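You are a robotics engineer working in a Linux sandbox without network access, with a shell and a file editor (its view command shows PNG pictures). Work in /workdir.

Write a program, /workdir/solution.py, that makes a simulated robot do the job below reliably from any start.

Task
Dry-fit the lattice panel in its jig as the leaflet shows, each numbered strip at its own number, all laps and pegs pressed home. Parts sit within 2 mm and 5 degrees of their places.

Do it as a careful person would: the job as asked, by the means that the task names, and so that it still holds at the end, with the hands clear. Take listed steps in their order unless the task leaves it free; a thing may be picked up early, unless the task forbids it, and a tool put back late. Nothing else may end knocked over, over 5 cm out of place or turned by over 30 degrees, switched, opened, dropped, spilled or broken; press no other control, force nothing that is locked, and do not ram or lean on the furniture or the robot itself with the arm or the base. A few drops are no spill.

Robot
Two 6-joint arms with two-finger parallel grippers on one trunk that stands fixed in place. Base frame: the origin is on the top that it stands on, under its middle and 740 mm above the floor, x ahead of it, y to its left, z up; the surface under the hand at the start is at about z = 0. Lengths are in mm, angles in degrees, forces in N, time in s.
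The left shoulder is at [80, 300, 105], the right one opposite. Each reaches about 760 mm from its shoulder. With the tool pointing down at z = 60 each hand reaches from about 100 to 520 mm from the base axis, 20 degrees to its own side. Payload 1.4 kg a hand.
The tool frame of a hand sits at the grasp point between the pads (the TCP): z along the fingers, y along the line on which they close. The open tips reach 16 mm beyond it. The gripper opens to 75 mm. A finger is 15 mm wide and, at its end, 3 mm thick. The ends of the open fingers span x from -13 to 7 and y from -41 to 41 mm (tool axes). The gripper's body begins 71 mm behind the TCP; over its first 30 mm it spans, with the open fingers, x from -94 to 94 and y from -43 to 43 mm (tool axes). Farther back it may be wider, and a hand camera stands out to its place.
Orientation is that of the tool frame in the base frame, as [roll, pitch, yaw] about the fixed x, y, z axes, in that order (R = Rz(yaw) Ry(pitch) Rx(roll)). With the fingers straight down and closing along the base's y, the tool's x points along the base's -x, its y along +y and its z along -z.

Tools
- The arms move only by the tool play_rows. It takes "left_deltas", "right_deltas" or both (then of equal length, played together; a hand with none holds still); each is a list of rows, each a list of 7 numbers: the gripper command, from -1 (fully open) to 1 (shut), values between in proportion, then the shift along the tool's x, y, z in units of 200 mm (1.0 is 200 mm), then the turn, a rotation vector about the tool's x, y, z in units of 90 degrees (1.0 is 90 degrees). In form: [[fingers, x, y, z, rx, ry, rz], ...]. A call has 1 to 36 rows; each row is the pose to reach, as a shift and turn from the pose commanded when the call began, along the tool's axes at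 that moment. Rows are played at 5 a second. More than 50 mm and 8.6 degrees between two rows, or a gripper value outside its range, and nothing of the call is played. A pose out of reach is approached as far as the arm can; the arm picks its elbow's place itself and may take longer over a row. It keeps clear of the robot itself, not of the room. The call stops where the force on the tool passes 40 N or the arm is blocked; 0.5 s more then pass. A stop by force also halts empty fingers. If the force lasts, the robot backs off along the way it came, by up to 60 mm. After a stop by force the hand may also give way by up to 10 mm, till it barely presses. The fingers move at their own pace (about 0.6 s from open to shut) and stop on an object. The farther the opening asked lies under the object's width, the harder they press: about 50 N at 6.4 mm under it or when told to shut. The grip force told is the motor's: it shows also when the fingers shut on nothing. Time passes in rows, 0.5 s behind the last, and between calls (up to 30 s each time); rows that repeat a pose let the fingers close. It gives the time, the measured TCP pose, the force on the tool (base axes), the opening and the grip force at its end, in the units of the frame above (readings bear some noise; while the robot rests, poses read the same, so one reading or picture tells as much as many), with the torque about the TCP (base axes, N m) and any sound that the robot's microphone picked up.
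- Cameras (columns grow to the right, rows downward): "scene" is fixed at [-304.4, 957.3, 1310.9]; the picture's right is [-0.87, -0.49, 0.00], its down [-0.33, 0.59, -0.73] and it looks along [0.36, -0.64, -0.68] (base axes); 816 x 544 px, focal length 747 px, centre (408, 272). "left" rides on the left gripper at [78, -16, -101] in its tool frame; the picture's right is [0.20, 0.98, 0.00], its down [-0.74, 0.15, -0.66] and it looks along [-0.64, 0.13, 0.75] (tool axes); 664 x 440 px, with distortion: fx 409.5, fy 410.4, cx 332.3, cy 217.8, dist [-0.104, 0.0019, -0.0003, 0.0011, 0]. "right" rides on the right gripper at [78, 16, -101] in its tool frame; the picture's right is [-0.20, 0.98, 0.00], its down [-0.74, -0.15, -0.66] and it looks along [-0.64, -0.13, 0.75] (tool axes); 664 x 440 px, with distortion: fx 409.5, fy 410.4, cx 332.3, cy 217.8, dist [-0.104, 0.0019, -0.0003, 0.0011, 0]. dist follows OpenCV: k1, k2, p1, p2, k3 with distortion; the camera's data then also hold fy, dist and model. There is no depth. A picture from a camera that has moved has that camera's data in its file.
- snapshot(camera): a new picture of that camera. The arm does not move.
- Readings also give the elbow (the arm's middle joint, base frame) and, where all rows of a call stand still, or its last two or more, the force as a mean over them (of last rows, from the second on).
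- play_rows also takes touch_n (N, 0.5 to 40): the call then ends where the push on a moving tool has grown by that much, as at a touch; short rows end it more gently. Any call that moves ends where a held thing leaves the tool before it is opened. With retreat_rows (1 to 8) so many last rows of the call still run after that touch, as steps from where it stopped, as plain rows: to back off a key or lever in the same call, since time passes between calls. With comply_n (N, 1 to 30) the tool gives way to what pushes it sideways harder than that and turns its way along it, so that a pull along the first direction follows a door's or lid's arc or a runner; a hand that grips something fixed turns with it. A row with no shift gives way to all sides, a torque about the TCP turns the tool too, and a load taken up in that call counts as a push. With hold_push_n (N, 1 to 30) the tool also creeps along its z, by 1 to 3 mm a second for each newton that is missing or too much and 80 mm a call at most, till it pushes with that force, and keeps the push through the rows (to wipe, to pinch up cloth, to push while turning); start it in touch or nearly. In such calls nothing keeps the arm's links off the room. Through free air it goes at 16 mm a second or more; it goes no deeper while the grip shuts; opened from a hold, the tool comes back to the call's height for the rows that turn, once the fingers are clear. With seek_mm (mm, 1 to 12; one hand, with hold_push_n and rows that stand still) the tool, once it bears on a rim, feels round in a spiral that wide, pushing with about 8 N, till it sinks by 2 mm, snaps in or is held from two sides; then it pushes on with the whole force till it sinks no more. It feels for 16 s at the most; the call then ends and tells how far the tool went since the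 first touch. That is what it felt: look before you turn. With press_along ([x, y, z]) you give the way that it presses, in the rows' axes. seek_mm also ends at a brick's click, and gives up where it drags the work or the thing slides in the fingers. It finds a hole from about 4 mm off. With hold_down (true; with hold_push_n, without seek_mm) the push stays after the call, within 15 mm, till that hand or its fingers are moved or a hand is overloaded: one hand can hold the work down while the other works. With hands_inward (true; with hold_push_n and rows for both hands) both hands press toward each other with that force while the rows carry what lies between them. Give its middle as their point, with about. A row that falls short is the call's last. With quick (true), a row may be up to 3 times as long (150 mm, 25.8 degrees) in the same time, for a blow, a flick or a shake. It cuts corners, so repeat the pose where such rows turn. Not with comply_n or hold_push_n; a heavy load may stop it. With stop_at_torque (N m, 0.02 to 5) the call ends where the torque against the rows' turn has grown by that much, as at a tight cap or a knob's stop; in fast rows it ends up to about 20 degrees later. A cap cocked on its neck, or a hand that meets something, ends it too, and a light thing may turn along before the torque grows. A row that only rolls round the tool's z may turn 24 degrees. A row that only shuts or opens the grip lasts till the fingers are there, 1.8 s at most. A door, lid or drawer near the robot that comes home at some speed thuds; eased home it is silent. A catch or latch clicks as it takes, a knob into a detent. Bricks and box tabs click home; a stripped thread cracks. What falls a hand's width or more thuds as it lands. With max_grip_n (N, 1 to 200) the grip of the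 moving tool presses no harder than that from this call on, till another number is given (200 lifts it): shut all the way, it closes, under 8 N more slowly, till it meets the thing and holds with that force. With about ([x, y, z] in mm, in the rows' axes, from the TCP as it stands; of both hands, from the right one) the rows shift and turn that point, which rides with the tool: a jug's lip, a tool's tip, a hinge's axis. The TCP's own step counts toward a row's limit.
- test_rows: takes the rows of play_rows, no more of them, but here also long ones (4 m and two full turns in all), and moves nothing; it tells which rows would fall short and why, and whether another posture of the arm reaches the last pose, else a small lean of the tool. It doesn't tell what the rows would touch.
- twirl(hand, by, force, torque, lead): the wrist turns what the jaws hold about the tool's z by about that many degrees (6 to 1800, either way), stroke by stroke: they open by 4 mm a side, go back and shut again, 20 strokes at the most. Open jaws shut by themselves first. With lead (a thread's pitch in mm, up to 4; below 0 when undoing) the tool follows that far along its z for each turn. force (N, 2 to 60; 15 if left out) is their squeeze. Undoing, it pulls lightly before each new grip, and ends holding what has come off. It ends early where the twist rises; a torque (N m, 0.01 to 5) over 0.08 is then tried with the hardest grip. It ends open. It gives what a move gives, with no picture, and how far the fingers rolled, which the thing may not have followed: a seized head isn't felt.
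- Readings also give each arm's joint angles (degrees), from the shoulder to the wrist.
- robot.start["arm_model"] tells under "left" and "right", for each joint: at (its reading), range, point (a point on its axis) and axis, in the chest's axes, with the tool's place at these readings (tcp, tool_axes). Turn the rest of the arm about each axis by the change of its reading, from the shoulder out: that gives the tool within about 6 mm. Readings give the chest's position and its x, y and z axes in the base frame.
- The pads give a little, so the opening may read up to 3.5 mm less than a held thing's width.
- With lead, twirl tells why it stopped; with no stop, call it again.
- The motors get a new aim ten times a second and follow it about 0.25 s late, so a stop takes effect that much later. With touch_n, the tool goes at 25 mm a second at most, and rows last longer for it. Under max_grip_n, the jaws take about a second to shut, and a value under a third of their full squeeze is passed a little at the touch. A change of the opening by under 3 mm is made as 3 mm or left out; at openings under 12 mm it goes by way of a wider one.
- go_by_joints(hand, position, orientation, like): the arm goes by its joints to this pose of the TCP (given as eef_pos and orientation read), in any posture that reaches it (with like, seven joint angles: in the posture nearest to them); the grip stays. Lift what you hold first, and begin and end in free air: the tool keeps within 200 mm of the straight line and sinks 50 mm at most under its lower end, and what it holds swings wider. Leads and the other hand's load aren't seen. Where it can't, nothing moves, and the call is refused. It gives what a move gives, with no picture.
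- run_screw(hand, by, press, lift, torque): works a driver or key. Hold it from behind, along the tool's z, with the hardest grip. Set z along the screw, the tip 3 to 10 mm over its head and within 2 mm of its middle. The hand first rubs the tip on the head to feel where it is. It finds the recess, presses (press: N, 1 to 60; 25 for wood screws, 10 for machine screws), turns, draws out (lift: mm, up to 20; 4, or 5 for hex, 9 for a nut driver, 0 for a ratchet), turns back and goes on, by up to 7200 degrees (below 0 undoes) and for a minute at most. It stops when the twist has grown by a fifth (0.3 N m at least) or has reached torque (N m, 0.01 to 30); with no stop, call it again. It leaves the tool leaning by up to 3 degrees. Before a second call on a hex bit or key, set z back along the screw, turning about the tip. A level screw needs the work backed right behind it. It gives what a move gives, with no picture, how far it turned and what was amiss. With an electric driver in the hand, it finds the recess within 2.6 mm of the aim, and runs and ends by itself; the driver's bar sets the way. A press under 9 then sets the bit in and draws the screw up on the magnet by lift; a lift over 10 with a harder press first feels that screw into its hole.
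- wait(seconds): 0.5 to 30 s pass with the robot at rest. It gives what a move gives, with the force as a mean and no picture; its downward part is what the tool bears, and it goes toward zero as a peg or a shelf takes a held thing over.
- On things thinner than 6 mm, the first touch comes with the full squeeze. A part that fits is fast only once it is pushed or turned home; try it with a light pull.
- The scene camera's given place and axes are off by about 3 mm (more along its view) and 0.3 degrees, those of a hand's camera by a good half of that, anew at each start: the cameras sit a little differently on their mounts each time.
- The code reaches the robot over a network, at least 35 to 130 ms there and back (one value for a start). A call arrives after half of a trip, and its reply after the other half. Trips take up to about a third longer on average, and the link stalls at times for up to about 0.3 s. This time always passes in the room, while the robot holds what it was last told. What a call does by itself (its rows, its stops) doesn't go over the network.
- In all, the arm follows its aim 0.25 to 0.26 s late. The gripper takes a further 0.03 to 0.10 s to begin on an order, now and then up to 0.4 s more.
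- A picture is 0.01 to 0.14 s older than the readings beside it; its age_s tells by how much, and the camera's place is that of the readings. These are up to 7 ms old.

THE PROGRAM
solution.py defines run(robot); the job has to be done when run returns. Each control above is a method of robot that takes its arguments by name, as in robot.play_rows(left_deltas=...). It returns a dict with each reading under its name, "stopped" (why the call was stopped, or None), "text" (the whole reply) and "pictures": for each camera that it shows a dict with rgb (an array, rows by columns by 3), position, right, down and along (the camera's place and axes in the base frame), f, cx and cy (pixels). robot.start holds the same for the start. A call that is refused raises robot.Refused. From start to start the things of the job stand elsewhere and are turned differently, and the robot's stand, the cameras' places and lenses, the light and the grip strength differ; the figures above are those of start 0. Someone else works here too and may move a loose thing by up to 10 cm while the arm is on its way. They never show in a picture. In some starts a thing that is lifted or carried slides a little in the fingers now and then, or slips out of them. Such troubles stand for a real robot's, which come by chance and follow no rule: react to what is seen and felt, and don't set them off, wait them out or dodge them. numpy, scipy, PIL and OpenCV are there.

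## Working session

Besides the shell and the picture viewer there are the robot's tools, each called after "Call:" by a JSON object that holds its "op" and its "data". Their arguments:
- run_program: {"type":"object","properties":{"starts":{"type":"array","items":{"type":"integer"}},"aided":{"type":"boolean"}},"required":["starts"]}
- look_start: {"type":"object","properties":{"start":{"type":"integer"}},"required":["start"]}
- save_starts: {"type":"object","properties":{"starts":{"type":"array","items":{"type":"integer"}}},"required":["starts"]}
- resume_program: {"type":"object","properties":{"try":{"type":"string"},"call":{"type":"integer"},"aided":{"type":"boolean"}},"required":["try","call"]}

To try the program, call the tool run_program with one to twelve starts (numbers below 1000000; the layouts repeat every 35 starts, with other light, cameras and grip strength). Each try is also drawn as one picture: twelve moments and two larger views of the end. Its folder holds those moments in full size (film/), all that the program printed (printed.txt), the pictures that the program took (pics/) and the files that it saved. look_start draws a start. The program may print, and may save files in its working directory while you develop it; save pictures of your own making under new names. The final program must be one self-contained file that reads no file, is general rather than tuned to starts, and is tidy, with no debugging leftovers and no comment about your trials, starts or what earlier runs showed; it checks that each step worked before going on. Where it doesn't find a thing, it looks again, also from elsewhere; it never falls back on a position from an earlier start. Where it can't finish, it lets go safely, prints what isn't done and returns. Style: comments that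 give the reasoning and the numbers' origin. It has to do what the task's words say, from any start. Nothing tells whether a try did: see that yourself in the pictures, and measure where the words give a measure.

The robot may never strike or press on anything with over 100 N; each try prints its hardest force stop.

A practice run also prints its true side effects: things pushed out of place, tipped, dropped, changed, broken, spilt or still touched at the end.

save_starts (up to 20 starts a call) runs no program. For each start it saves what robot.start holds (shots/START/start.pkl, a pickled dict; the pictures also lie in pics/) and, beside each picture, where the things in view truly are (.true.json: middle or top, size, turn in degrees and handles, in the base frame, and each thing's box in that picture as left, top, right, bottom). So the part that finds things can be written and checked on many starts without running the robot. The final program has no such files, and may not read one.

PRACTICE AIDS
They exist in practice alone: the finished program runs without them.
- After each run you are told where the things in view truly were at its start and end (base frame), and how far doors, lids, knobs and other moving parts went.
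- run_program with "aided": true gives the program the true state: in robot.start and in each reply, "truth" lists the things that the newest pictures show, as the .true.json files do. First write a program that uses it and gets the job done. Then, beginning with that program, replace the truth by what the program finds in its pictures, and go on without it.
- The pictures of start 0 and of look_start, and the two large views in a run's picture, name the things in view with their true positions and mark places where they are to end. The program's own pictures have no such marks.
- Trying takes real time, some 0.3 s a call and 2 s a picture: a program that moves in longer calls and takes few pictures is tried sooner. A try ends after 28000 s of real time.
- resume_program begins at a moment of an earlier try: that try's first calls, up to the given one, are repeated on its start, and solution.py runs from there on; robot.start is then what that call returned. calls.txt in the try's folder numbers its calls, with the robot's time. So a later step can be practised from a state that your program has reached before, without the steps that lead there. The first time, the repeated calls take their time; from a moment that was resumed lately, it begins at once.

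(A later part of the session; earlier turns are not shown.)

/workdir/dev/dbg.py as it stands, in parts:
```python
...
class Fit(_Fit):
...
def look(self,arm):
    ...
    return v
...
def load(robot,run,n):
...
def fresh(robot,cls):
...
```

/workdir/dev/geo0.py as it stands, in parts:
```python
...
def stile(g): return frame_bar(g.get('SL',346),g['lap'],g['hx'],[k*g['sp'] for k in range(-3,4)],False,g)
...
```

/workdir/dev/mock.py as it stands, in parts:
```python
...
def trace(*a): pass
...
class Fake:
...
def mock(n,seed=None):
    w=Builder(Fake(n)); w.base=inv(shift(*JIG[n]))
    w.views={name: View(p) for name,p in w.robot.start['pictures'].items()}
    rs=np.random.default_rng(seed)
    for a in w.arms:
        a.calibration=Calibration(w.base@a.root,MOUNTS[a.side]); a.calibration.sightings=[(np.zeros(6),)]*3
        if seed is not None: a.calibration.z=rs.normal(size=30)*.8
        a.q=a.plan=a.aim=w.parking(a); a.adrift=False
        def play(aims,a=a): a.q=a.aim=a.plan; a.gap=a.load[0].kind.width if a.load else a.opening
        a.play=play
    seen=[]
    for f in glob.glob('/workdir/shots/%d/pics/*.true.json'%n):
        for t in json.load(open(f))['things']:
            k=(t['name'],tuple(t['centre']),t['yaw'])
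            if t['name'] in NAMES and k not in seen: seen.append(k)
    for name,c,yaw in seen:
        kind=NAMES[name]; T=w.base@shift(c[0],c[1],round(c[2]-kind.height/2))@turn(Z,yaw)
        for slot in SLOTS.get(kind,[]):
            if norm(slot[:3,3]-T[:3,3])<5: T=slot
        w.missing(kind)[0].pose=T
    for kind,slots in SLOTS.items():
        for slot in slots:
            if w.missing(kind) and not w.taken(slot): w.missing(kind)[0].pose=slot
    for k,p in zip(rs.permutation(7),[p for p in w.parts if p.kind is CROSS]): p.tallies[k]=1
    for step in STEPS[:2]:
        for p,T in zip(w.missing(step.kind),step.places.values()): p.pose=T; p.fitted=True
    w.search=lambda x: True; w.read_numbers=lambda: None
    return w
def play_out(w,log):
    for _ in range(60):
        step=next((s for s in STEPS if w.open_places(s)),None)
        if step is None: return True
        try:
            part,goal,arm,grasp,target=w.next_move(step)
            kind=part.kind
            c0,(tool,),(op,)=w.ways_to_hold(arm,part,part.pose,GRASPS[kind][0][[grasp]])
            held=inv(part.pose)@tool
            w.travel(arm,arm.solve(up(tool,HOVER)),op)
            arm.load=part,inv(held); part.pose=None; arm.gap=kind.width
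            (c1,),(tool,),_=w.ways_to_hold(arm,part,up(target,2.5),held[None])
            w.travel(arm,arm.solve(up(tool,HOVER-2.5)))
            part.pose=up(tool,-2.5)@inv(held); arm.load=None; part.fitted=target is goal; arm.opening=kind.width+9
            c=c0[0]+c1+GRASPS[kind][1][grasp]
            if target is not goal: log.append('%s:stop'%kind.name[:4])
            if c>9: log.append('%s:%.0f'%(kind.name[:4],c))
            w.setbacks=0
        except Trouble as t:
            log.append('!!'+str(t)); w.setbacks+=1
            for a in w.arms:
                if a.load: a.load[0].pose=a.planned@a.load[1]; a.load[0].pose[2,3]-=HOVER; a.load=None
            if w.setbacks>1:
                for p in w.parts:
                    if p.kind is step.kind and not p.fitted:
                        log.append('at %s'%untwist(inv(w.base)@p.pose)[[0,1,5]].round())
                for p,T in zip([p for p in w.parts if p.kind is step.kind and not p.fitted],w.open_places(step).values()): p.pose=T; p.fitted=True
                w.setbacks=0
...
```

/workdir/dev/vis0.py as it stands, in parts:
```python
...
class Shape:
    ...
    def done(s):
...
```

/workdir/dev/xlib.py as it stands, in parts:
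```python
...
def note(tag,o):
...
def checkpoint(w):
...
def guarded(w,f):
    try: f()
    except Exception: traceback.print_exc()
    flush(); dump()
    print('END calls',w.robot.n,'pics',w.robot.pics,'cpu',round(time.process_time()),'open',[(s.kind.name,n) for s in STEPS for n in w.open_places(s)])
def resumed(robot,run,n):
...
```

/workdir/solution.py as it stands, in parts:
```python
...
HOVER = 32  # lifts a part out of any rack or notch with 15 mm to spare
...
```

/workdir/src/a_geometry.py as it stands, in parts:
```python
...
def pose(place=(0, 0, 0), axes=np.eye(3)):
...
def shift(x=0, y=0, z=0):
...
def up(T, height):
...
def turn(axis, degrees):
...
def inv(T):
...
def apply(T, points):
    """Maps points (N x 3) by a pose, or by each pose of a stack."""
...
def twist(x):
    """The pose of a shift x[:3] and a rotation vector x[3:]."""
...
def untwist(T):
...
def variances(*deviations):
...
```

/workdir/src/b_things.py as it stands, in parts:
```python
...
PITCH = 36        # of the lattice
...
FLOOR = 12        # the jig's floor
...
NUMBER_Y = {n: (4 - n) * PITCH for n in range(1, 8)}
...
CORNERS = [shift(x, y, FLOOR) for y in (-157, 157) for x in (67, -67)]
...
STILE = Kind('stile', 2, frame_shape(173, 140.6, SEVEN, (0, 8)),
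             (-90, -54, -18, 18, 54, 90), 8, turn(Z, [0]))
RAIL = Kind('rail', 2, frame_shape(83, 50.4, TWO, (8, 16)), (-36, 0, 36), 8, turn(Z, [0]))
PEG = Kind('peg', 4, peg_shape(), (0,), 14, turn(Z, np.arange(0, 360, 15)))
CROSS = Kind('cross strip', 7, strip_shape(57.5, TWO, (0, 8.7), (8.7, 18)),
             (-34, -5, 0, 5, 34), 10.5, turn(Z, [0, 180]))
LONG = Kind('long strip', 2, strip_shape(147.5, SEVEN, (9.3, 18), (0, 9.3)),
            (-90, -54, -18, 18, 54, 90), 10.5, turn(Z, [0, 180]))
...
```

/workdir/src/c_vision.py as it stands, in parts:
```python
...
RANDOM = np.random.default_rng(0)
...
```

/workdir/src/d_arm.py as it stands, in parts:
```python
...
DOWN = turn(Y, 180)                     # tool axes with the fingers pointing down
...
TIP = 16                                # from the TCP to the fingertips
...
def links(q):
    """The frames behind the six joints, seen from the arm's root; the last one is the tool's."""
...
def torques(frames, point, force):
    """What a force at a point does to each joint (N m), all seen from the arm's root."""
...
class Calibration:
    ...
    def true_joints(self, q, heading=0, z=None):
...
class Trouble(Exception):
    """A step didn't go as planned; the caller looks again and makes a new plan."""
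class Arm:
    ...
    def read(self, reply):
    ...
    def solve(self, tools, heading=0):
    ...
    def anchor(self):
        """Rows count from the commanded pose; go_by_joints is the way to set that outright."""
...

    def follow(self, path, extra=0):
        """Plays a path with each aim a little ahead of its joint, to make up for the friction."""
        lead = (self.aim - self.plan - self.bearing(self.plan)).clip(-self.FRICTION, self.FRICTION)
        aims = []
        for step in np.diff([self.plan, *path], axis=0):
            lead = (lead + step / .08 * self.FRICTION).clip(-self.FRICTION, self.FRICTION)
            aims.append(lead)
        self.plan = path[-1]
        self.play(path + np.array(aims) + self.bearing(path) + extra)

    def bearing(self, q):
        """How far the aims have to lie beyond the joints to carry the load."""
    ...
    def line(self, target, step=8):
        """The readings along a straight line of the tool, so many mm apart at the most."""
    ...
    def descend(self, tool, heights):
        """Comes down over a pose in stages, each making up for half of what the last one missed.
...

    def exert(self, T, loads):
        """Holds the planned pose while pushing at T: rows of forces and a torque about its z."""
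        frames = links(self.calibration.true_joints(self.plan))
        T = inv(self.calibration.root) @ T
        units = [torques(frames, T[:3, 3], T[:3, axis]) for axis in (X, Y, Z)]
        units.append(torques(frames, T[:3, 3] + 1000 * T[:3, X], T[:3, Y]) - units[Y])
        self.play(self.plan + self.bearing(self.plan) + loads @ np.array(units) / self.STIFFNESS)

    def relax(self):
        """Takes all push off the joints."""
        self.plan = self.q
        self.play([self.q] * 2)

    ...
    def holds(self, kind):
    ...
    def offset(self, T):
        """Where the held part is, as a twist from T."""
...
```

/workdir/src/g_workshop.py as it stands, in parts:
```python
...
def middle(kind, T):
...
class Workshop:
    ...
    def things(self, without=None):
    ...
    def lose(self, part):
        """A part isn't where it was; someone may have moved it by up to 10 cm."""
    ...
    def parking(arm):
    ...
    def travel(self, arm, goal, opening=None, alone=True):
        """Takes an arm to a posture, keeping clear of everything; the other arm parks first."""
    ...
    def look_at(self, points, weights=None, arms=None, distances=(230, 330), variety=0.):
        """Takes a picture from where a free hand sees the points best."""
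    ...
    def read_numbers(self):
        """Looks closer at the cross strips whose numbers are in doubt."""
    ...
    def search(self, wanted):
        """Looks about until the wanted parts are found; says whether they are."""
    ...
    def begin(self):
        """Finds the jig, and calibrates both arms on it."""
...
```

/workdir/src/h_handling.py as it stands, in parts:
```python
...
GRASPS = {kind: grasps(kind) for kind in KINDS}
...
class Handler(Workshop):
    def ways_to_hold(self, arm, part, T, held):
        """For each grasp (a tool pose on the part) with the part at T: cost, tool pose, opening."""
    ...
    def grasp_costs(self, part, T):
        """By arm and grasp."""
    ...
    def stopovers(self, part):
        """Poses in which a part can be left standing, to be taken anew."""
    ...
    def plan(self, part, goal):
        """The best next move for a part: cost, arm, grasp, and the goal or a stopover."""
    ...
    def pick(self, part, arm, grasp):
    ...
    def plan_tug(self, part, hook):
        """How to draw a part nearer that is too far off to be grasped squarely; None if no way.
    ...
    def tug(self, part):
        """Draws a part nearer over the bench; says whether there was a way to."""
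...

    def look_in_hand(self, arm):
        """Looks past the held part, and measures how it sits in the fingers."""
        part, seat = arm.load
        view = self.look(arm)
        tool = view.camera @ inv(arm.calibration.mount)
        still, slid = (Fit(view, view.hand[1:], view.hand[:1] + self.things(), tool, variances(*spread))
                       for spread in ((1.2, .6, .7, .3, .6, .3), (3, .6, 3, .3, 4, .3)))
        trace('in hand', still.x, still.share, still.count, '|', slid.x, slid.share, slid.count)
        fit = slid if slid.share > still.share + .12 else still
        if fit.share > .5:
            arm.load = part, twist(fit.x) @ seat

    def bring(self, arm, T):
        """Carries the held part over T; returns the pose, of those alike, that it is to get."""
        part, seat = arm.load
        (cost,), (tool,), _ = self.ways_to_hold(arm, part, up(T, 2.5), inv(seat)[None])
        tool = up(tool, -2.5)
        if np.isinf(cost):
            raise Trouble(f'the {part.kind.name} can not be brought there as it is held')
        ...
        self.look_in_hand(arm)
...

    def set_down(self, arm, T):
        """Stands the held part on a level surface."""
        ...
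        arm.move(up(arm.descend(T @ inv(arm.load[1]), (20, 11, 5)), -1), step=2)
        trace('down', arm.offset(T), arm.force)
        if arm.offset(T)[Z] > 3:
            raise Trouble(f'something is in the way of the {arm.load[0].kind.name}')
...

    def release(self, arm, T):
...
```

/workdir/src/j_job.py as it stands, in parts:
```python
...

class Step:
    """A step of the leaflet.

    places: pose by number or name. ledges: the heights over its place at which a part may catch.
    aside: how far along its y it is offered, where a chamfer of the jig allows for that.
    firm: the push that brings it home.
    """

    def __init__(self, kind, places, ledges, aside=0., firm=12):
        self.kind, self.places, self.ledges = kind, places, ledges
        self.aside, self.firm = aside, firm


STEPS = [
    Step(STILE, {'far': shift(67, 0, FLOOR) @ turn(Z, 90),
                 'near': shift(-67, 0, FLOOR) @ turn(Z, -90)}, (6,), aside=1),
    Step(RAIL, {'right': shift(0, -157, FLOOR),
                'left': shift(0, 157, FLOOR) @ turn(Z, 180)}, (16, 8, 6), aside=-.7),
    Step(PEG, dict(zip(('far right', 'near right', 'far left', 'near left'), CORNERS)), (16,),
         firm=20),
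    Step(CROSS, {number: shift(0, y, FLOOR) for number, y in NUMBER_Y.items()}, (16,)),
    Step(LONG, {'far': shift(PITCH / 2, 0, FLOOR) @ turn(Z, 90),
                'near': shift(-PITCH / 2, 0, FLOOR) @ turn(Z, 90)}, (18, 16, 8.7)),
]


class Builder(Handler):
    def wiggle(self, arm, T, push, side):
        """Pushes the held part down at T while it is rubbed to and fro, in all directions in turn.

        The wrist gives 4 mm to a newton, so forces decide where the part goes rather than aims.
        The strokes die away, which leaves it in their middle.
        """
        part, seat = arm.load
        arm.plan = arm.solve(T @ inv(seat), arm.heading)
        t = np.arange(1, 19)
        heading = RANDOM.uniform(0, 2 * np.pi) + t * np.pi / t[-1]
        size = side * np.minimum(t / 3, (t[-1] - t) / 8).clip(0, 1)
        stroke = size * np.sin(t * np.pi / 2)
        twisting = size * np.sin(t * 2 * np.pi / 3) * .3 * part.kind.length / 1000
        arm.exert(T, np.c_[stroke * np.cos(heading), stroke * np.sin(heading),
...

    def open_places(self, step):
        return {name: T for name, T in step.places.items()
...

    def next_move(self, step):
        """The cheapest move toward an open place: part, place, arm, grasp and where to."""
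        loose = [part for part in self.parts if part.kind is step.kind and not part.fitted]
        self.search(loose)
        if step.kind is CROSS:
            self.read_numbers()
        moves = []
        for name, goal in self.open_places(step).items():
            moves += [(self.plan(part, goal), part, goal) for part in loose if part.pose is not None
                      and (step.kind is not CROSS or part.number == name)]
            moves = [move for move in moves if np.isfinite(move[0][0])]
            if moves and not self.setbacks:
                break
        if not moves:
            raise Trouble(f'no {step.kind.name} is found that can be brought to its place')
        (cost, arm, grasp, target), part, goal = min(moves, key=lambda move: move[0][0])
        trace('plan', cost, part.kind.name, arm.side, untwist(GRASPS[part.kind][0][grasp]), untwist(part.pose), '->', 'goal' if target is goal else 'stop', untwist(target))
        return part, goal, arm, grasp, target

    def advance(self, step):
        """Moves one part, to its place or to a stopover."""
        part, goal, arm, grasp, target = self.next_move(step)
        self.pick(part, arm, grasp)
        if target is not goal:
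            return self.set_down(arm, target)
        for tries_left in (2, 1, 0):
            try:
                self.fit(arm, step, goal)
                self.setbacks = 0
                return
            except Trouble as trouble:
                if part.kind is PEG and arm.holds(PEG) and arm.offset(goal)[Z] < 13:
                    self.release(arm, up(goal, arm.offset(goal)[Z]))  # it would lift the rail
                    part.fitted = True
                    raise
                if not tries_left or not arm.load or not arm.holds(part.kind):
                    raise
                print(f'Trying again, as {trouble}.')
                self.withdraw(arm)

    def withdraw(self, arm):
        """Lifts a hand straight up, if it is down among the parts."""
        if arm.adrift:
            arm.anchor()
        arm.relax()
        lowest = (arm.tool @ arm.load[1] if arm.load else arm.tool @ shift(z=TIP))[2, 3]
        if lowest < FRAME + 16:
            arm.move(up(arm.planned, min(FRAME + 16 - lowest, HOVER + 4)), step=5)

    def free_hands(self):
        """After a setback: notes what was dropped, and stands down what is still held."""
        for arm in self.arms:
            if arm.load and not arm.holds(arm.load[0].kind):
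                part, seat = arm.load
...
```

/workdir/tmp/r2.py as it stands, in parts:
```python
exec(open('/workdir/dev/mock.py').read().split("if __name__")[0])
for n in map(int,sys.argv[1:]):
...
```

```bash
cd /workdir && python3 - <<'E'
s=open('src/d_arm.py').read()
a=s.index("    def exert(self"); b=s.index("    def relax(self")
s=s[:a]+'''    def exert(self, T, loads, target=None):
        """Pushes at T, by rows of forces and a torque about its z.

        The tool meanwhile stays as planned, or goes on to a target nearby.
        """
        frames = links(self.calibration.true_joints(self.plan))
        T = inv(self.calibration.root) @ T
        units = [torques(frames, T[:3, 3], T[:3, axis]) for axis in (X, Y, Z)]
        units.append(torques(frames, T[:3, 3] + 1000 * T[:3, X], T[:3, Y]) - units[Y])
        end = self.plan if target is None else self.line(target)[-1]
        path, self.plan = np.linspace(self.plan, end, len(loads)), end
        self.play(path + self.bearing(end) + loads @ np.array(units) / self.STIFFNESS)

'''+s[b:]
s=s.replace("    def follow(self, path, extra=0):","    def follow(self, path):").replace("self.bearing(path) + extra)","self.bearing(path))")
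open('src/d_arm.py','w').write(s)

s=open('src/h_handling.py').read()
a=s.index("    def look_in_hand("); b=s.index("    def bring(")
s=s[:a]+'''    def look_in_hand(self, arm):
        """Looks past the held part, and measures how it sits in the fingers.

        It may be a little off along itself from the start; it may also have slid and swung.
        """
        part, seat = arm.load
        view = self.look(arm)
        pinch = pose((0, 0, TIP - 4), seat[:3, :3])
        frame = view.camera @ inv(arm.calibration.mount) @ pinch
        still, slid = (Fit(view, view.hand[1:], view.hand[:1] + self.things(), frame,
                           variances(along, .4, down, .2, swing, .25))
                       for along, down, swing in ((1.2, .25, .3), (2.5, 2.5, 3.5)))
        trace('in hand', still.x, still.share, still.count, '|', slid.x, slid.share, slid.count)
        fit = slid if slid.share > max(still.share + .08, .42) else still
        if fit.share > .4:
            arm.load = part, pinch @ twist(fit.x) @ inv(pinch) @ seat

'''+s[b:]
s=s.replace('''        trace('down', arm.offset(T), arm.force)
        if arm.offset(T)[Z] > 3:''','''        arm.exert(T, np.array([(0, 0, -2, 0)] * 2))
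        trace('down', arm.offset(T), arm.force)
        if arm.offset(T)[Z] > 4:''')
open('src/h_handling.py','w').write(s)

s=open('src/j_job.py').read()
a=s.index("class Step:"); b=s.index("    def open_places(")
s=s[:a]+'''class Step:
    """A step of the leaflet.

    places: pose by number or name. ledges: the heights over its place at which a part may catch.
    aside: how far along its y it is offered, where a chamfer of the jig allows for that.
    firm: the push that brings it home.
    """

    def __init__(self, kind, places, ledges, aside=0., firm=12):
        self.kind, self.places, self.ledges = kind, places, ledges
        self.aside, self.firm = aside, firm


STEPS = [
    Step(STILE, {'far': shift(67, 0, FLOOR) @ turn(Z, 90),
                 'near': shift(-67, 0, FLOOR) @ turn(Z, -90)}, (6,), aside=1),
    Step(RAIL, {'right': shift(0, -157, FLOOR),
                'left': shift(0, 157, FLOOR) @ turn(Z, 180)}, (8,), aside=-.9),
    Step(PEG, dict(zip(('far right', 'near right', 'far left', 'near left'), CORNERS)), (16,),
         firm=27),
    Step(CROSS, {number: shift(0, y, FLOOR) for number, y in NUMBER_Y.items()}, (16,)),
    Step(LONG, {'far': shift(PITCH / 2, 0, FLOOR) @ turn(Z, 90),
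                'near': shift(-PITCH / 2, 0, FLOOR) @ turn(Z, 90)}, (18, 16, 8.7)),
]


class Fitter(Handler):
    def wiggle(self, arm, T, push, side, along=0):
        """Pushes the held part down at T while it is rubbed to and fro, in all directions in turn.

        The wrist gives 4 mm to a newton, so forces decide where the part goes rather than aims.
        The strokes die away, which leaves it in their middle.
        """
        part, seat = arm.load
        arm.plan = arm.solve(T @ inv(seat), arm.heading)
        t = np.arange(1, 19)
        heading = RANDOM.uniform(0, 2 * np.pi) + t * np.pi / t[-1]
        size = side * np.minimum(t / 3, (t[-1] - t) / 8).clip(0, 1)
        stroke = size * np.sin(t * np.pi / 2)
        twisting = size * np.sin(t * 2 * np.pi / 3) * .3 * part.kind.length / 1000
        arm.exert(T, np.c_[stroke * np.cos(heading) + along, stroke * np.sin(heading),
                           np.full(len(t), -push), twisting])

    def press(self, arm, T, seat, force):
        """Presses down on what is at seat in the tool; returns its height over T after that.

        The push is eased off first, as the arm bends under it in a way that isn't read.
        """
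        for push, rows in ((force, 4), (3, 2)):
            here = T @ pose((inv(T) @ arm.tool @ seat)[:3, 3].clip((-1, -1, 0), (1, 1, 99)))
            arm.plan = arm.solve(here @ inv(seat), arm.heading)
            arm.exert(here, np.outer(np.minimum(np.arange(1, rows + 1) / (rows - 1), 1),
                                     (0, 0, -push, 0)))
        return (inv(T) @ arm.tool @ seat)[Z, 3]

    def tip_in(self, arm, T, end):
        """Puts a rail in one end first, and levels it with that end pushed against the stile.

        Slid about level on the laps, it would drag the loose stiles together.
        """
        unseat = inv(arm.load[1])
        tipped = T @ shift(-2.5 * end, 0, 8) @ turn(Y, 3 * end)  # 2.6 mm in, and 2.6 mm clear
        trim = inv(tipped @ unseat) @ arm.descend(tipped @ unseat, (19, 14, 8, 3, 0))
        note('', arm.offset(T))
        arm.exert(T, np.array([(2.5 * end, 0, 0, 0)] * 3))
        note('>', arm.offset(T))
        arm.exert(T, np.array([(2.5 * end, 0, -.5, 0)] * 6), up(T, 2) @ unseat @ trim)
        note('t', arm.offset(T))
        return T @ unseat @ trim

    def sink(self, arm, step, T):
        """Works the held part down, ledge by ledge, until it is home."""
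        seat, centre, end = arm.load[1], np.zeros(2), 0
        if step.kind is RAIL:
            end = RANDOM.choice((-1, 1))
            tool = self.tip_in(arm, T, end)
        else:
            tool = arm.descend(T @ inv(seat), step.ledges[0] + np.array([10, 6, 3]))
            note('', arm.offset(T))
        for ledge in (*step.ledges, 0):
            # On a ledge the height reads up to 2 mm low; 4.5 mm beyond it the push is about 4 N.
            passed = max(ledge - 3.3, 3)
            if arm.offset(T)[Z] > passed and not end:
                arm.move(up(tool, max(ledge - 4.5, -1.5)), step=2.5)
                note('v', arm.offset(T))
            stuck = 0
            while (height := arm.offset(T)[Z]) > passed:
                if stuck == (5 if end else 9):
                    raise Trouble(f'the {step.kind.name} is stuck {height:.0f} mm over its place')
                self.wiggle(arm, T @ shift(*centre, height), 3, 1.5 + .5 * stuck, 1.5 * end)
                note('~', arm.offset(T))
                centre = (centre - .4 * arm.offset(T)[:2]).clip(-4, 4)
                if step.kind is PEG or stuck in (4, 7):
                    self.press(arm, T, seat, min(step.firm, 20 + stuck))
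                    note('p', arm.offset(T))
                stuck += arm.offset(T)[Z] > height - 1.2
        for _ in range(3):
            height = self.press(arm, T, seat, step.firm)
            note('P', arm.offset(T))
            if height < 1.2:
                return
            self.wiggle(arm, up(T, height), 5, 3)
        raise Trouble(f'the {step.kind.name} does not go home')

    def fit(self, arm, step, place):
        """Fits the held part and lets go of it. If it sticks, it is lifted and offered again."""
        part, _ = arm.load
        for tries_left in (2, 1, 0):
            T = self.bring(arm, place)
            try:
                self.sink(arm, step, T @ shift(y=step.aside))
                break
            except Trouble as trouble:
                if arm.adrift or not arm.holds(part.kind):
                    raise
                height = arm.offset(T)[Z]
                # Pulling on a peg that has begun to bind would lift the rail; and what is nearly
                # home may only sit low in the fingers. The inspection sees to both.
                if height < (13 if part.kind is PEG else 3):
                    break
                if not tries_left:
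                    raise
                print(f'Trying again, as {trouble}.')
                self.withdraw(arm)
        if step.kind is STILE:  # against its fence, which leaves the most room for the rails
            arm.exert(T, np.array([(0, -3, -1, 0)] * 3))
        part.fitted = True
        self.release(arm, T)

    def seating(self, parts):
        """Measures fitted parts, from as many sides as it takes.

        Gives for each its twist from its place and the heights of its ends; None if not seen.
        """
        priors, levers, firmness, pulls = {}, {}, {}, {}
        for part in parts:
            half = part.kind.length / 2
            priors[part] = variances(.4, .4, 3, .3, .5 if part.kind is PEG else 170 / half, .15)
            levers[part] = np.array([(0, 0, 1, 0, np.radians(x), 0) for x in (half, -half)])
            firmness[part], pulls[part] = np.linalg.inv(priors[part]), np.zeros(6)

        def doubt(part):
            return (levers[part] @ np.linalg.solve(firmness[part], levers[part].T)).trace() ** .5

        for _ in range(8):
            doubtful = [part for part in parts if doubt(part) > .8]
            if not doubtful:
                break
            points = [apply(part.pose, [(x * part.kind.length, 0, part.kind.height)
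                                        for x in (-.45, 0, .45)]) for part in doubtful]
            view = self.look_at(np.vstack(points), distances=(170, 290), variety=.7)
            for part in parts if view.anchored else []:
                fit = Fit(view, [part.thing], self.things(part) + view.hand, part.pose, priors[part])
                if fit.share > .45 and fit.count >= 12:
                    firmness[part] += fit.information
                    pulls[part] += (fit.information + np.linalg.inv(priors[part])) @ fit.x
        twists = {part: np.linalg.solve(firmness[part], pulls[part]) for part in parts}
        trace('seating', *[f'{p.kind.name[:2]}{(levers[p] @ twists[p]).round(1)}{doubt(p):.1f}' for p in parts])
        return {part: (twists[part], levers[part] @ twists[part]) if doubt(part) < 2 else None
                for part in parts}

    def tamp(self, part, x, force):
        """Presses on a fitted part with shut fingertips; returns how high it stands there."""
        spot = part.pose @ shift(x, 0, part.kind.height)
        leans, yaws = (a.ravel() for a in np.meshgrid(range(-10, 41, 10), range(0, 360, 30)))
        # Upright, the tips' middle goes to the spot; leaning, their lower edge does.
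        held = (shift(x, 0, part.kind.height) @ turn(Z, yaws) @ DOWN @ turn(Y, -leans)
                @ shift(4 * np.sign(leans), 0, -TIP - np.abs(leans) / 40))
        ways = [(cost + (lean / 20) ** 2, arm, tool) for arm in self.arms
                for lean, cost, tool in zip(leans, *self.ways_to_hold(arm, part, part.pose, held)[:2])]
        cost, arm, tool = min(ways, key=lambda way: way[0])
        if np.isinf(cost):
            raise Trouble(f'the {part.kind.name} can not be pressed on')
        self.travel(arm, arm.solve(up(tool, HOVER)), 0)
        self.look(arm)
        arm.move(arm.descend(tool, (22, 17, 14)), step=2.5)
        height = self.press(arm, spot, inv(tool) @ spot, force)
        trace('tamped', part.kind.name, x, height)
        self.withdraw(arm)
        return height

    def inspect(self, step):
        """Checks all that is fitted, and presses home what stands proud.

        A part of this step that still isn't home counts as loose again. Others are returned.
        """
        parts = [part for part in self.parts if part.fitted]
        for last in (False, True):
            seats, parts = self.seating(parts), []
            for part, seat in seats.items():
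                if seat and seat[1].max() < 1.3 + .3 * last:  # the task allows 2 mm
                    continue
                if part.kind is PEG:  # hard to see against the frame, so touch decides
                    if self.tamp(part, 0, 28) > 1.2:
                        parts.append(part)
                    continue
                parts.append(part)
                if seat and not last:
                    for x, height in zip((-.4, .4), seat[1]):
                        if height > 1:
                            self.tamp(part, x * part.kind.length, 15)
        for part in parts:
            if part.kind is step.kind and part.kind is not PEG:
                if seats[part]:
                    part.pose, part.fitted = part.pose @ twist(seats[part][0]), False
                else:
                    self.lose(part)
        return [part for part in parts if part.fitted]


class Builder(Fitter):
    def __init__(self, robot):
        super().__init__(robot)
        self.proud = []  # parts that are in their places, but were not found to be home

'''+s[b:]
a=s.index("    def next_move(")
s=s[:a]+'''    def next_move(self, step):
        """The cheapest move toward an open place: part, place, arm, grasp and where to.

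        None if a part had to be drawn nearer instead.
        """
        loose = [part for part in self.parts if part.kind is step.kind and not part.fitted]
        self.search(loose)
        if step.kind is CROSS:
            self.read_numbers()
        loose, moves = [part for part in loose if part.pose is not None], []
        for name, goal in self.open_places(step).items():
            moves += [(self.plan(part, goal), part, goal) for part in loose
                      if step.kind is not CROSS or part.number == name]
            moves = [move for move in moves if np.isfinite(move[0][0])]
            if moves and not self.setbacks:
                break
        if not moves:
            if any(np.isinf(self.grasp_costs(part, part.pose).min()) and self.tug(part)
                   for part in loose):
                return None
            raise Trouble(f'no {step.kind.name} is found that can be brought to its place')
        (cost, arm, grasp, target), part, goal = min(moves, key=lambda move: move[0][0])
        trace('plan', cost, part.kind.name, arm.side, untwist(GRASPS[part.kind][0][grasp]), untwist(part.pose), '->', 'goal' if target is goal else 'stop', untwist(target))
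        return part, goal, arm, grasp, target

    def advance(self, step):
        """Moves one part, to its place or toward it."""
        move = self.next_move(step)
        if move:
            part, goal, arm, grasp, target = move
            self.pick(part, arm, grasp)
            if target is goal:
                self.fit(arm, step, goal)
                self.setbacks = 0
            else:
                self.set_down(arm, target)

    def free_hands(self):
        """After a setback: notes what was dropped, and stands down what is still held."""
        for arm in self.arms:
            if arm.load and not arm.holds(arm.load[0].kind):
                part, seat = arm.load
                arm.load, part.pose = None, arm.tool @ seat
                trace('DROPPED', part.kind.name, untwist(part.pose))
                self.lose(part)
            if arm.load or arm.tool[2, 3] < 100:
                self.withdraw(arm)
            if arm.load:
                part, seat = arm.load
                spots = self.stopovers(part)
                costs = [self.ways_to_hold(arm, part, T, inv(seat)[None])[0][0] for T in spots]
                self.set_down(arm, spots[np.argmin(costs + RANDOM.uniform(0, 1, len(costs)))])

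    def do(self, step):
        """Works at a step until all its parts are seen to be home."""
        for _ in range(12 + 6 * step.kind.count):
            try:
                checkpoint(self)
                self.free_hands()
                if self.open_places(step):
                    self.advance(step)
                    continue
                self.proud = self.inspect(step)
                if not self.open_places(step):
                    return
            except Trouble as trouble:
                print(f'Setback: {trouble}.')
                self.setbacks += 1
                if self.setbacks > 6:
                    break
        raise Trouble(f'the {step.kind.name}s could not be fitted')

    def build(self):
        self.begin()
        self.search(self.parts)
        for step in STEPS:
            self.do(step)

    def finish(self):
        """Stands down what is held, takes the hands away, and tells what isn't done."""
        if self.base is not None:
            for _ in range(3):
                try:
                    self.free_hands()
                    for arm in self.arms:
                        self.travel(arm, self.parking(arm), 40, alone=False)
                    break
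                except Trouble as trouble:
                    print(f'Setback: {trouble}.')
        undone = [f'{step.kind.name} ({name})' for step in STEPS for name in self.open_places(step)]
        undone += [f'a {part.kind.name} may not be home' for part in self.proud]
        print(f'Not done: {", ".join(undone)}.' if undone else 'The panel is fitted.')


def run(robot):
    builder = Builder(robot)
    try:
        builder.build()
    except Trouble as trouble:
        print(f'Giving up: {trouble}.')
    finally:
        builder.finish()
'''
open('src/j_job.py','w').write(s)

s=open('src/h_handling.py').read()
s=s.rstrip('\n')+'''

    def withdraw(self, arm):
        """Lifts a hand straight up, if it is down among the parts."""
        if arm.adrift:
            arm.anchor()
        arm.relax()
        lowest = (arm.tool @ arm.load[1] if arm.load else arm.tool @ shift(z=TIP))[2, 3]
        if lowest < 56:  # the pegs reach up to 47
            arm.move(up(arm.planned, min(56 - lowest, HOVER + 2)), step=5)


'''
open('src/h_handling.py','w').write(s)
E
cat > dev/x1.py <<'E'
def run(robot, job=None):
    w=fresh(robot,Builder)
    import sys
    real=sys.stdout; buf=io.StringIO(); sys.stdout=buf
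    def whole():
        try: (job or Builder.build)(w)
        except Trouble as t: print('Giving up:',t)
        finally: w.finish()
    try: guarded(w,whole)
    finally: sys.stdout=real
    open('log.txt','w').write(buf.getvalue())
    L=buf.getvalue().split('\n')
    print('\n'.join(l[:130] for l in L if l.startswith(('Setback','Trying','END','Trace','  File','Not done','Giving')) or 'Error' in l or 'DROPPED' in l or 'tamped' in l)[-1200:])
E
sed -i "s/,'open',\[(s.kind.name,n) for s in STEPS for n in w.open_places(s)\])/)/" dev/xlib.py
cat > dev/x5.py <<'E'
_run=run
def rails(w):
    w.begin(); w.search(w.parts)
    w.do(STEPS[0]); w.do(STEPS[1])
    for k in range(6):
        p=[p for p in w.parts if p.kind is RAIL][k%2]; p.fitted=False
        w.do(STEPS[1])
def run(robot): _run(robot,rails)
E
python3 - <<'E'
s=open('/workdir/dev/mock.py').read()
s=s.replace("            part,goal,arm,grasp,target=w.next_move(step)\n","            move=w.next_move(step)\n            if not move: log.append('TUG'); continue\n            part,goal,arm,grasp,target=move\n")
s=s.replace("    w.search=lambda x: True","""    def tug(part):
        way=w.plan_tug(part,False) or part.kind in (STILE,RAIL) and w.plan_tug(part,True)
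        if way:
            arm,held,op,pull=way; w.travel(arm,arm.solve(up(part.pose@held,HOVER)),op); part.pose=pull@part.pose
        return bool(way)
    w.tug=tug
    w.search=lambda x: True""")
open('/workdir/dev/mock.py','w').write(s)
E
dev/build.sh dev/dbg.py dev/xlib.py dev/x1.py dev/x5.py
export OMP_NUM_THREADS=1; (timeout 560 python3 dev/mock.py $(seq 0 2 34) > tmp/m0.txt 2>&1 &  timeout 560 python3 dev/mock.py $(seq 1 2 34) > tmp/m1.txt 2>&1; wait); cat tmp/m0.txt tmp/m1.txt | sort -n | sed 's/is found that can be brought to its place//g' | cut -c1-250 | grep -E '!!|TUG|:[0-9]|rror'
```

```text
0 (310, -185) 13s stil:stop rail:stop TUG
2 (310, -185) 11s TUG
4 (310, 115) 12s rail:stop rail:stop TUG
6 (160, -235) 13s !!no free way for the right arm !!no free way for the right arm at [ 241. -563.   -4.] cros:stop !!no cross strip  !!no cross strip  at [185.  55.  90.] at [226.  55.  90.] !!no free way for the left arm !!no free way for the left a
7 (310, -85) 21s stil:stop TUG peg:stop
11 (160, -235) 18s !!no free way for the right arm !!no free way for the right arm at [ 210. -546.    0.] cros:stop cros:stop !!no cross strip  !!no cross strip  at [144.  55.  90.] at [308.  55.  90.] !!no free way for the left arm !!no free way for
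17 (310, -185) 18s rail:stop TUG TUG cros:stop
21 (210, -185) 18s rail:stop peg:stop cros:18 cros:stop
22 (160, -235) 13s !!no free way for the right arm !!no free way for the right arm at [ 243. -565.    8.] cros:stop cros:stop !!no cross strip  !!no cross strip  at [226.  55.  90.] at [267.  55.  90.] long:11
29 (260, -135) 25s rail:stop TUG peg:stop
```

Call:
{"op": "run_program", "data": {"starts": [17,0,4]}}

```text
start 17: the program ran to its end; ended at 1064 s after 476 calls; force stops 0; side effects: none; picture: runs/026_start17/film.png
truly, at the start (base frame, mm): frame stile middle [369.0, -429.0, 8.0], turned 179.0 degrees; frame rail middle [365.0, -610.0, 8.0], turned 176.0 degrees; frame stile middle [345.0, -492.0, 8.0], turned -2.0 degrees; frame rail middle [625.0, -604.0, 8.0], turned 72.0 degrees; numbered cross strip middle [142.0, 160.0, 9.0], turned -158.0 degrees; numbered cross strip middle [253.0, 105.0, 16.0], turned -90.0 degrees; numbered cross strip middle [294.0, 105.0, 16.0], turned -90.0 degrees; numbered cross strip middle [335.0, 105.0, 16.0], turned -90.0 degrees; numbered cross strip middle [376.0, 105.0, 16.0], turned -90.0 degrees; numbered cross strip middle [417.0, 105.0, 16.0], turned -90.0 degrees; numbered cross strip middle [458.0, 105.0, 16.0], turned -90.0 degrees; long notched strip middle [461.0, -185.0, 16.0], turned -90.0 degrees; long notched strip middle [499.0, -185.0, 16.0], turned -90.0 degrees; corner peg middle [267.0, 220.0, 23.0], turned -90.0 degrees; corner peg middle [312.0, 220.0, 23.0], turned -90.0 degrees; corner peg middle [357.0, 220.0, 23.0], turned -90.0 degrees
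truly, at the end (base frame, mm): frame stile middle [243.0, -185.0, 20.0], turned -90.0 degrees; frame rail middle [309.0, -342.0, 20.0], turned 0.0 degrees; frame stile middle [377.0, -185.0, 20.0], turned 90.0 degrees; frame rail middle [310.0, -28.0, 20.0], turned -180.0 degrees; numbered cross strip middle [142.0, 160.0, 9.0], turned -158.0 degrees; numbered cross strip middle [253.0, 105.0, 16.0], turned -90.0 degrees; numbered cross strip middle [294.0, 105.0, 16.0], turned -90.0 degrees; numbered cross strip middle [335.0, 105.0, 16.0], turned -90.0 degrees; numbered cross strip middle [376.0, 105.0, 16.0], turned -90.0 degrees; numbered cross strip middle [417.0, 105.0, 16.0], turned -90.0 degrees; numbered cross strip middle [458.0, 105.0, 16.0], turned -90.0 degrees; long notched strip middle [461.0, -185.0, 16.0], turned -90.0 degrees; long notched strip middle [499.0, -185.0, 16.0], turned -90.0 degrees; corner peg middle [267.0, 220.0, 23.0], turned -90.0 degrees; corner peg middle [312.0, 220.0, 23.0], turned -90.0 degrees; corner peg middle [357.0, 220.0, 23.0], turned -90.0 degrees
Setback: the fingers did not get down beside the rail.
    357 tamped stile -138.4 -2.63
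Not done: peg (far right), peg (near right), peg (far left), peg (near left), cross strip (1), cross strip (2), cross strip (3), c
END calls 476 pics 87 cpu 41

start 0: the program ran to its end; ended at 1013 s after 460 calls; force stops 0; side effects: none; picture: runs/026_start0/film.png
truly, at the start (base frame, mm): frame stile middle [369.0, -467.0, 8.0], turned 3.0 degrees; frame rail middle [231.0, -585.0, 8.0], turned 168.0 degrees; frame stile middle [518.0, -535.0, 8.0], turned 0.0 degrees; frame rail middle [445.0, -674.0, 8.0], turned -120.0 degrees; numbered cross strip middle [96.0, 164.0, 9.0], turned 19.0 degrees; numbered cross strip middle [253.0, 105.0, 16.0], turned -90.0 degrees; numbered cross strip middle [376.0, 105.0, 16.0], turned -90.0 degrees; numbered cross strip middle [434.0, 194.0, 9.0], turned 174.0 degrees; numbered cross strip middle [458.0, 105.0, 16.0], turned -90.0 degrees; long notched strip middle [461.0, -185.0, 16.0], turned -90.0 degrees; long notched strip middle [499.0, -185.0, 16.0], turned -90.0 degrees; corner peg middle [267.0, 220.0, 23.0], turned -90.0 degrees; corner peg middle [312.0, 220.0, 23.0], turned -90.0 degrees; corner peg middle [357.0, 220.0, 23.0], turned -90.0 degrees; corner peg middle [402.0, 220.0, 23.0], turned -90.0 degrees; star knob middle [360.0, 478.0, 12.0], turned -90.0 degrees
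truly, at the end (base frame, mm): frame stile middle [377.0, -185.0, 20.0], turned 90.0 degrees; frame rail middle [310.0, -342.0, 20.0], turned 0.0 degrees; frame stile middle [243.0, -185.0, 20.0], turned -90.0 degrees; frame rail middle [310.0, -28.0, 20.0], turned 180.0 degrees; numbered cross strip middle [96.0, 164.0, 9.0], turned 19.0 degrees; numbered cross strip middle [294.0, 105.0, 16.0], turned -90.0 degrees; numbered cross strip middle [335.0, 105.0, 16.0], turned -90.0 degrees; numbered cross strip middle [376.0, 105.0, 16.0], turned -90.0 degrees; numbered cross strip middle [434.0, 194.0, 9.0], turned 174.0 degrees; numbered cross strip middle [458.0, 105.0, 16.0], turned -90.0 degrees; long notched strip middle [461.0, -185.0, 16.0], turned -90.0 degrees; long notched strip middle [499.0, -185.0, 16.0], turned -90.0 degrees; corner peg middle [312.0, 220.0, 23.0], turned -90.0 degrees; corner peg middle [357.0, 220.0, 23.0], turned -90.0 degrees; corner peg middle [402.0, 220.0, 23.0], turned -90.0 degrees; hold-down arm middle [255.0, 488.0, 16.0], turned -90.0 degrees
    226 tamped stile 138.4 -0.41
Not done: peg (far right), peg (near right), peg (far left), peg (near left), cross strip (1), cross strip (2), cross strip (3), c
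END calls 460 pics 88 cpu 31

start 4: the program ran to its end; ended at 1005 s after 455 calls; force stops 0; side effects: none; picture: runs/026_start4/film.png
truly, at the start (base frame, mm): frame stile middle [170.0, -106.0, 8.0], turned -2.0 degrees; frame rail middle [228.0, -333.0, 8.0], turned 129.0 degrees; frame stile middle [298.0, -176.0, 8.0], turned -176.0 degrees; frame rail middle [381.0, -292.0, 8.0], turned 137.0 degrees; numbered cross strip middle [126.0, 455.0, 9.0], turned 129.0 degrees; numbered cross strip middle [253.0, 405.0, 16.0], turned -90.0 degrees; numbered cross strip middle [294.0, 405.0, 16.0], turned -90.0 degrees; numbered cross strip middle [335.0, 405.0, 16.0], turned -90.0 degrees; numbered cross strip middle [376.0, 405.0, 16.0], turned -90.0 degrees; numbered cross strip middle [417.0, 405.0, 16.0], turned -90.0 degrees; numbered cross strip middle [590.0, 442.0, 9.0], turned -89.0 degrees; long notched strip middle [461.0, 115.0, 16.0], turned -90.0 degrees; long notched strip middle [499.0, 115.0, 16.0], turned -90.0 degrees; corner peg middle [267.0, 520.0, 23.0], turned -90.0 degrees; corner peg middle [312.0, 520.0, 23.0], turned -90.0 degrees; corner peg middle [357.0, 520.0, 23.0], turned -90.0 degrees
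truly, at the end (base frame, mm): frame stile middle [377.0, 115.0, 20.0], turned 90.0 degrees; frame rail middle [310.0, -42.0, 20.0], turned 0.0 degrees; frame stile middle [243.0, 115.0, 20.0], turned -90.0 degrees; frame rail middle [309.0, 272.0, 20.0], turned -180.0 degrees; numbered cross strip middle [126.0, 455.0, 9.0], turned 129.0 degrees; numbered cross strip middle [253.0, 405.0, 16.0], turned -90.0 degrees; numbered cross strip middle [294.0, 405.0, 16.0], turned -90.0 degrees; numbered cross strip middle [335.0, 405.0, 16.0], turned -90.0 degrees; numbered cross strip middle [376.0, 405.0, 16.0], turned -90.0 degrees; numbered cross strip middle [417.0, 405.0, 16.0], turned -90.0 degrees; numbered cross strip middle [590.0, 442.0, 9.0], turned -89.0 degrees; long notched strip middle [461.0, 115.0, 16.0], turned -90.0 degrees; long notched strip middle [499.0, 115.0, 16.0], turned -90.0 degrees; corner peg middle [267.0, 520.0, 23.0], turned -90.0 degrees; corner peg middle [312.0, 520.0, 23.0], turned -90.0 degrees; corner peg middle [357.0, 520.0, 23.0], turned -90.0 degrees
Trying again, as the rail is stuck 6 mm over its place.
    448 tamped rail 66.4 1.96
Not done: peg (far right), peg (near right), peg (far left), peg (near left), cross strip (1), cross strip (2), cross strip (3), c
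END calls 455 pics 78 cpu 25
```

```bash
cd /workdir && for s in 17 0 4; do echo == $s; grep -E "tug|sink|Try|Setb|seating|tamped|DROP|!" runs/026_start$s/log.txt | cut -c1-260; done
```

```text
== 17
    sink 5 -0.1,0.0,8.3 v0.1,-0.7,3.1 ~0.2,2.0,3.2 ~-2.5,0.8,0.4 P-2.6,1.3,0.3
    sink 6 0.9,0.4,9.5 v0.1,1.5,3.8 ~1.4,-1.3,1.8 P1.6,-1.3,1.3 P2.1,-0.8,1.4 P1.8,-0.3,1.5
    112 seating st[-0.1  0.2]0.3 st[-0.  -0.3]0.2
    112 seating
    sink 4 -3.2,0.2,7.7 >0.8,-0.1,6.9 t1.0,-0.5,1.9 P0.0,0.7,0.1
    160 tug [ 315.33 -420.29    0.1    -0.04   -0.01   71.7 ] [  9.57 -29.19  17.72  -5.16 162.75 -63.53] 0 [-78.94  42.55]
Setback: the fingers did not get down beside the rail.
    168 tug [ 310.81 -420.87   -1.84   -0.09    0.01   71.73] [  2.36 -33.72  17.55   2.41 166.28 -66.85] 0 [-77.12  41.99]
    186 tug [ 255.95 -393.74    0.97   -0.1     0.07   86.22] [ 65.91   4.61  22.96 158.18  49.27 -40.95] 75 [-76.45  42.07]
    sink 5 -2.2,-0.7,8.2 >2.5,0.0,6.0 t4.3,-0.8,4.4 ~3.6,0.7,0.1 P1.3,1.3,-0.2
    239 seating st[ 0.2 -0.7]0.5 st[-0.9 -0.3]0.5 ra[-0.2 -0.2]0.2 ra[-0.1  0.4]0.4
    239 seating
    sink 5 -3.2,0.2,8.0 >-0.0,0.3,8.0 t0.1,-0.1,5.5 ~-0.2,0.5,3.0 P-1.9,1.9,0.7
    276 seating st[-0.   0.5]0.5 st[-0.1 -0.4]0.3 ra[-0.1  0.1]0.3 ra[-0.7 -0.3]0.4
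    276 seating
    sink 5 -2.3,0.7,8.3 >2.6,0.1,8.2 t4.3,-0.8,5.0 ~3.0,0.9,1.2 P2.0,1.1,-0.1
    314 seating st[-1. -0.]0.6 st[-0.6 -0.7]0.5 ra[-0.1  0.1]0.2 ra[ 0.6 -0.7]0.6
    314 seating
    sink 4 2.3,-0.3,7.9 >-3.8,0.9,7.0 t-4.7,1.1,1.9 P-3.0,1.5,1.0
    348 seating st[ 2.4 -1.2]0.6 st[-0.5  0.3]0.5 ra[-0.   1.1]0.5 ra[-0. -0.]0.2
    357 tamped stile -138.4 -2.63
    362 seating st[-0.3 -0. ]0.7
    sink 4 3.4,0.8,6.0 >-1.0,1.2,6.5 t-2.4,2.4,2.0 P0.1,0.8,0.3
    399 seating st[-0.6 -0.3]0.7 st[-0.3 -0.5]0.5 ra[-0.1 -0.1]0.2 ra[-0.2 -0. ]0.3
    399 seating
    sink 5 -3.7,0.2,8.1 >0.4,0.6,7.9 t0.3,0.2,4.9 ~-0.4,1.1,2.4 P-1.6,1.1,0.3
    440 seating st[-0.3  0.6]0.6 st[ 0.1 -0.4]0.3 ra[-0.2  0.2]0.3 ra[-0.1 -0.2]0.2
    440 seating
    sink 6 -2.6,0.2,8.5 >2.9,0.7,8.6 t4.3,-0.1,7.6 ~4.1,0.3,4.5 ~3.3,0.5,1.8 P2.2,0.6,0.6
    474 seating st[-1.4 -0.3]0.6 st[-0.3 -0.5]0.7 ra[-0.3 -0.4]0.2 ra[-0.8  0.2]0.5
    474 seating
== 0
    sink 3 0.2,-0.4,9.6 v-0.2,0.2,2.5 P-0.2,1.2,-0.6
    sink 4 -0.2,-0.3,8.4 v1.0,-0.4,2.1 P0.5,-0.4,1.3 P-0.2,0.6,0.8
    131 seating st[-0.1  0.2]0.4 st[-0.1  0.2]0.4
    131 seating
    sink 5 2.7,0.3,8.8 >-2.1,0.3,10.3 t-2.1,0.4,4.3 ~-2.0,0.1,1.1 P1.3,-0.3,0.0
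    160 tug [ 134.69 -488.3     0.11    0.     -0.21 -119.79] [ -49.71   -1.48   24.58 -173.79  -21.52  -19.33] 75 [-63.    61.29]
    sink 4 2.2,0.3,10.0 >-1.6,0.6,9.0 t-1.9,1.1,0.0 P-1.1,1.1,-0.0
    216 seating st[-0.6 -0.2]0.6 st[0.  1.7]0.6 ra[ 0.2 -0.1]0.4 ra[ 0.3 -0.5]0.3
    226 tamped stile 138.4 -0.41
    232 seating st[-0.1  0.2]0.8
    sink 5 1.9,0.0,7.3 >-1.4,0.5,7.2 t-2.3,1.4,4.3 ~-2.0,2.0,1.5 P-0.2,1.7,0.1
    268 seating st[-0.4  1.1]0.3 st[ 0.2 -0.6]0.4 ra[0.1 0.1]0.3 ra[-0.1  0.1]0.4
    268 seating
    sink 5 2.9,-1.0,8.8 >-2.9,-0.9,8.0 t-4.2,0.6,4.5 ~-4.0,0.8,1.5 P-1.6,1.1,0.3
    303 seating st[-0.3 -0.3]0.6 st[-0.6  0.1]0.4 ra[-0.2 -0.6]0.3 ra[-0.1 -0.3]0.2
    303 seating
    sink 7 -2.0,0.5,8.8 >3.2,0.4,8.7 t4.2,0.1,7.0 ~3.3,0.8,7.3 ~2.2,1.1,4.1 ~2.7,0.7,1.2 P2.4,0.7,0.5
    348 seating st[ 0.2 -0.1]0.4 st[-0.8 -0.1]0.5 ra[-0.1 -0. ]0.2 ra[-0.2 -0.1]0.2
    348 seating
    sink 5 -2.5,-0.1,8.8 >-0.4,0.6,8.9 t-0.7,0.4,4.9 ~-0.9,0.8,2.3 P-1.9,1.4,1.0
    386 seating st[-0.6 -0. ]0.4 st[ 0.2 -0.7]0.5 ra[-0.2 -0.1]0.2 ra[-0.3 -0.3]0.4
    386 seating
    sink 4 2.7,0.2,5.8 >-1.4,0.6,6.0 t-2.2,1.3,1.5 P0.4,0.8,0.1
    417 seating st[ 0.4 -0.2]0.8 st[-0.4 -0.2]0.7 ra[-0.2  0.3]0.6 ra[-0.2  0.1]0.3
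    417 seating
    sink 6 -2.5,0.1,8.9 >-0.5,-0.2,9.2 t-0.5,-0.8,5.8 ~-0.9,1.0,4.0 ~-0.7,1.3,2.3 P-2.3,1.6,0.8
    458 seating st[-0.2  0.1]0.3 st[ 0.3 -0.2]0.4 ra[-0.2 -0.1]0.2 ra[-0.2  0.1]0.2
    458 seating
== 4
    sink 4 -0.6,0.0,8.7 v-0.6,-0.5,3.6 ~-0.6,0.9,0.5 P-1.2,0.8,-0.7
    sink 4 1.8,-1.2,5.3 v-0.7,0.7,4.6 ~-0.3,-2.1,0.4 P0.7,-1.2,0.1
    97 seating st[-0.2  0.2]0.5 st[0.1 0.9]0.7
    97 seating
    sink 6 2.8,-0.5,9.8 >-2.1,0.2,9.6 t-4.2,-0.4,7.3 ~-3.2,0.4,6.9 ~-3.6,0.0,1.0 P-1.9,0.1,0.3
    sink 5 -2.0,0.1,7.8 >3.0,-0.6,8.4 t3.4,0.6,4.3 ~3.1,1.9,1.5 P1.3,1.5,0.1
    201 seating st[-0.3  0.1]0.8 st[ 0.1 -0.3]0.8 ra[-0.1 -0.2]0.6 ra[-0.8 -0. ]0.5
    201 seating
Trying again, as the rail is stuck 6 mm over its place.
    sink 9 2.6,0.9,11.5 >-8.8,-4.9,8.9 t-13.3,-4.1,7.4 ~-9.6,-0.5,6.4 ~-11.3,-1.0,5.5 ~-10.4,-1.1,5.6 ~-10.5,-0.8,5.5 ~-10.1,-0.6,5.4 p-9.3,-0.5,5.7
    sink 4 -3.3,0.5,8.2 >-0.3,0.4,6.9 t0.8,-0.9,1.7 P-1.4,0.1,0.7
    254 seating st[-0.2  0.2]0.7 st[-0.9  0.8]0.5 ra[-0.4 -0.2]0.2 ra[-0.2 -0.2]0.4
    254 seating
    sink 5 -1.8,-0.8,7.0 >1.5,-0.3,7.4 t1.6,-0.4,5.1 ~1.3,0.7,2.9 P-1.2,1.3,-0.8
    292 seating st[ 0.3 -0.4]0.5 st[-1.7 -0.1]0.5 ra[-0.5  0.3]0.2 ra[ 0.2 -1.2]0.6
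    292 seating
    sink 4 -2.7,0.1,8.0 >-0.3,-0.5,8.0 t1.1,-0.5,1.8 P-1.3,0.4,0.5
    332 seating st[ 0.3 -0.4]0.6 st[-0.9 -0.6]0.4 ra[-0.3 -0.1]0.4 ra[-0.1 -0.5]0.3
    332 seating
    sink 5 -1.2,-0.4,7.2 >2.6,0.0,7.7 t3.1,0.5,3.6 ~2.8,0.0,1.0 P-0.5,0.6,-0.2
    363 seating st[-0.   0.4]0.7 st[ 0.  -0.6]0.7 ra[0.2 0.1]0.5 ra[-0.7 -0.5]0.5
    363 seating
    sink 5 2.2,-0.4,6.3 >-2.6,-0.6,6.7 t-4.6,0.1,4.5 ~-2.8,-0.1,1.8 P-2.1,0.1,0.3
    398 seating st[0.4 0.7]0.6 st[0.1 0.4]0.8 ra[-0.3  0.7]0.4 ra[0.7 0.1]0.5
    398 seating
    sink 8 -1.9,-0.9,7.4 >2.6,-1.6,8.2 t3.0,-1.4,5.6 ~2.2,-1.3,6.0 ~2.3,-0.7,6.0 ~2.3,0.4,3.2 ~1.8,0.7,2.0 P0.8,1.1,-0.1
    440 seating st[-0.8 -0.2]0.6 st[-0.5 -0.3]0.5 ra[-0.5  1.4]0.4 ra[-0.1 -0.2]0.3
    448 tamped rail 66.4 1.96
    453 seating ra[ 0.2 -0.1]0.7
```

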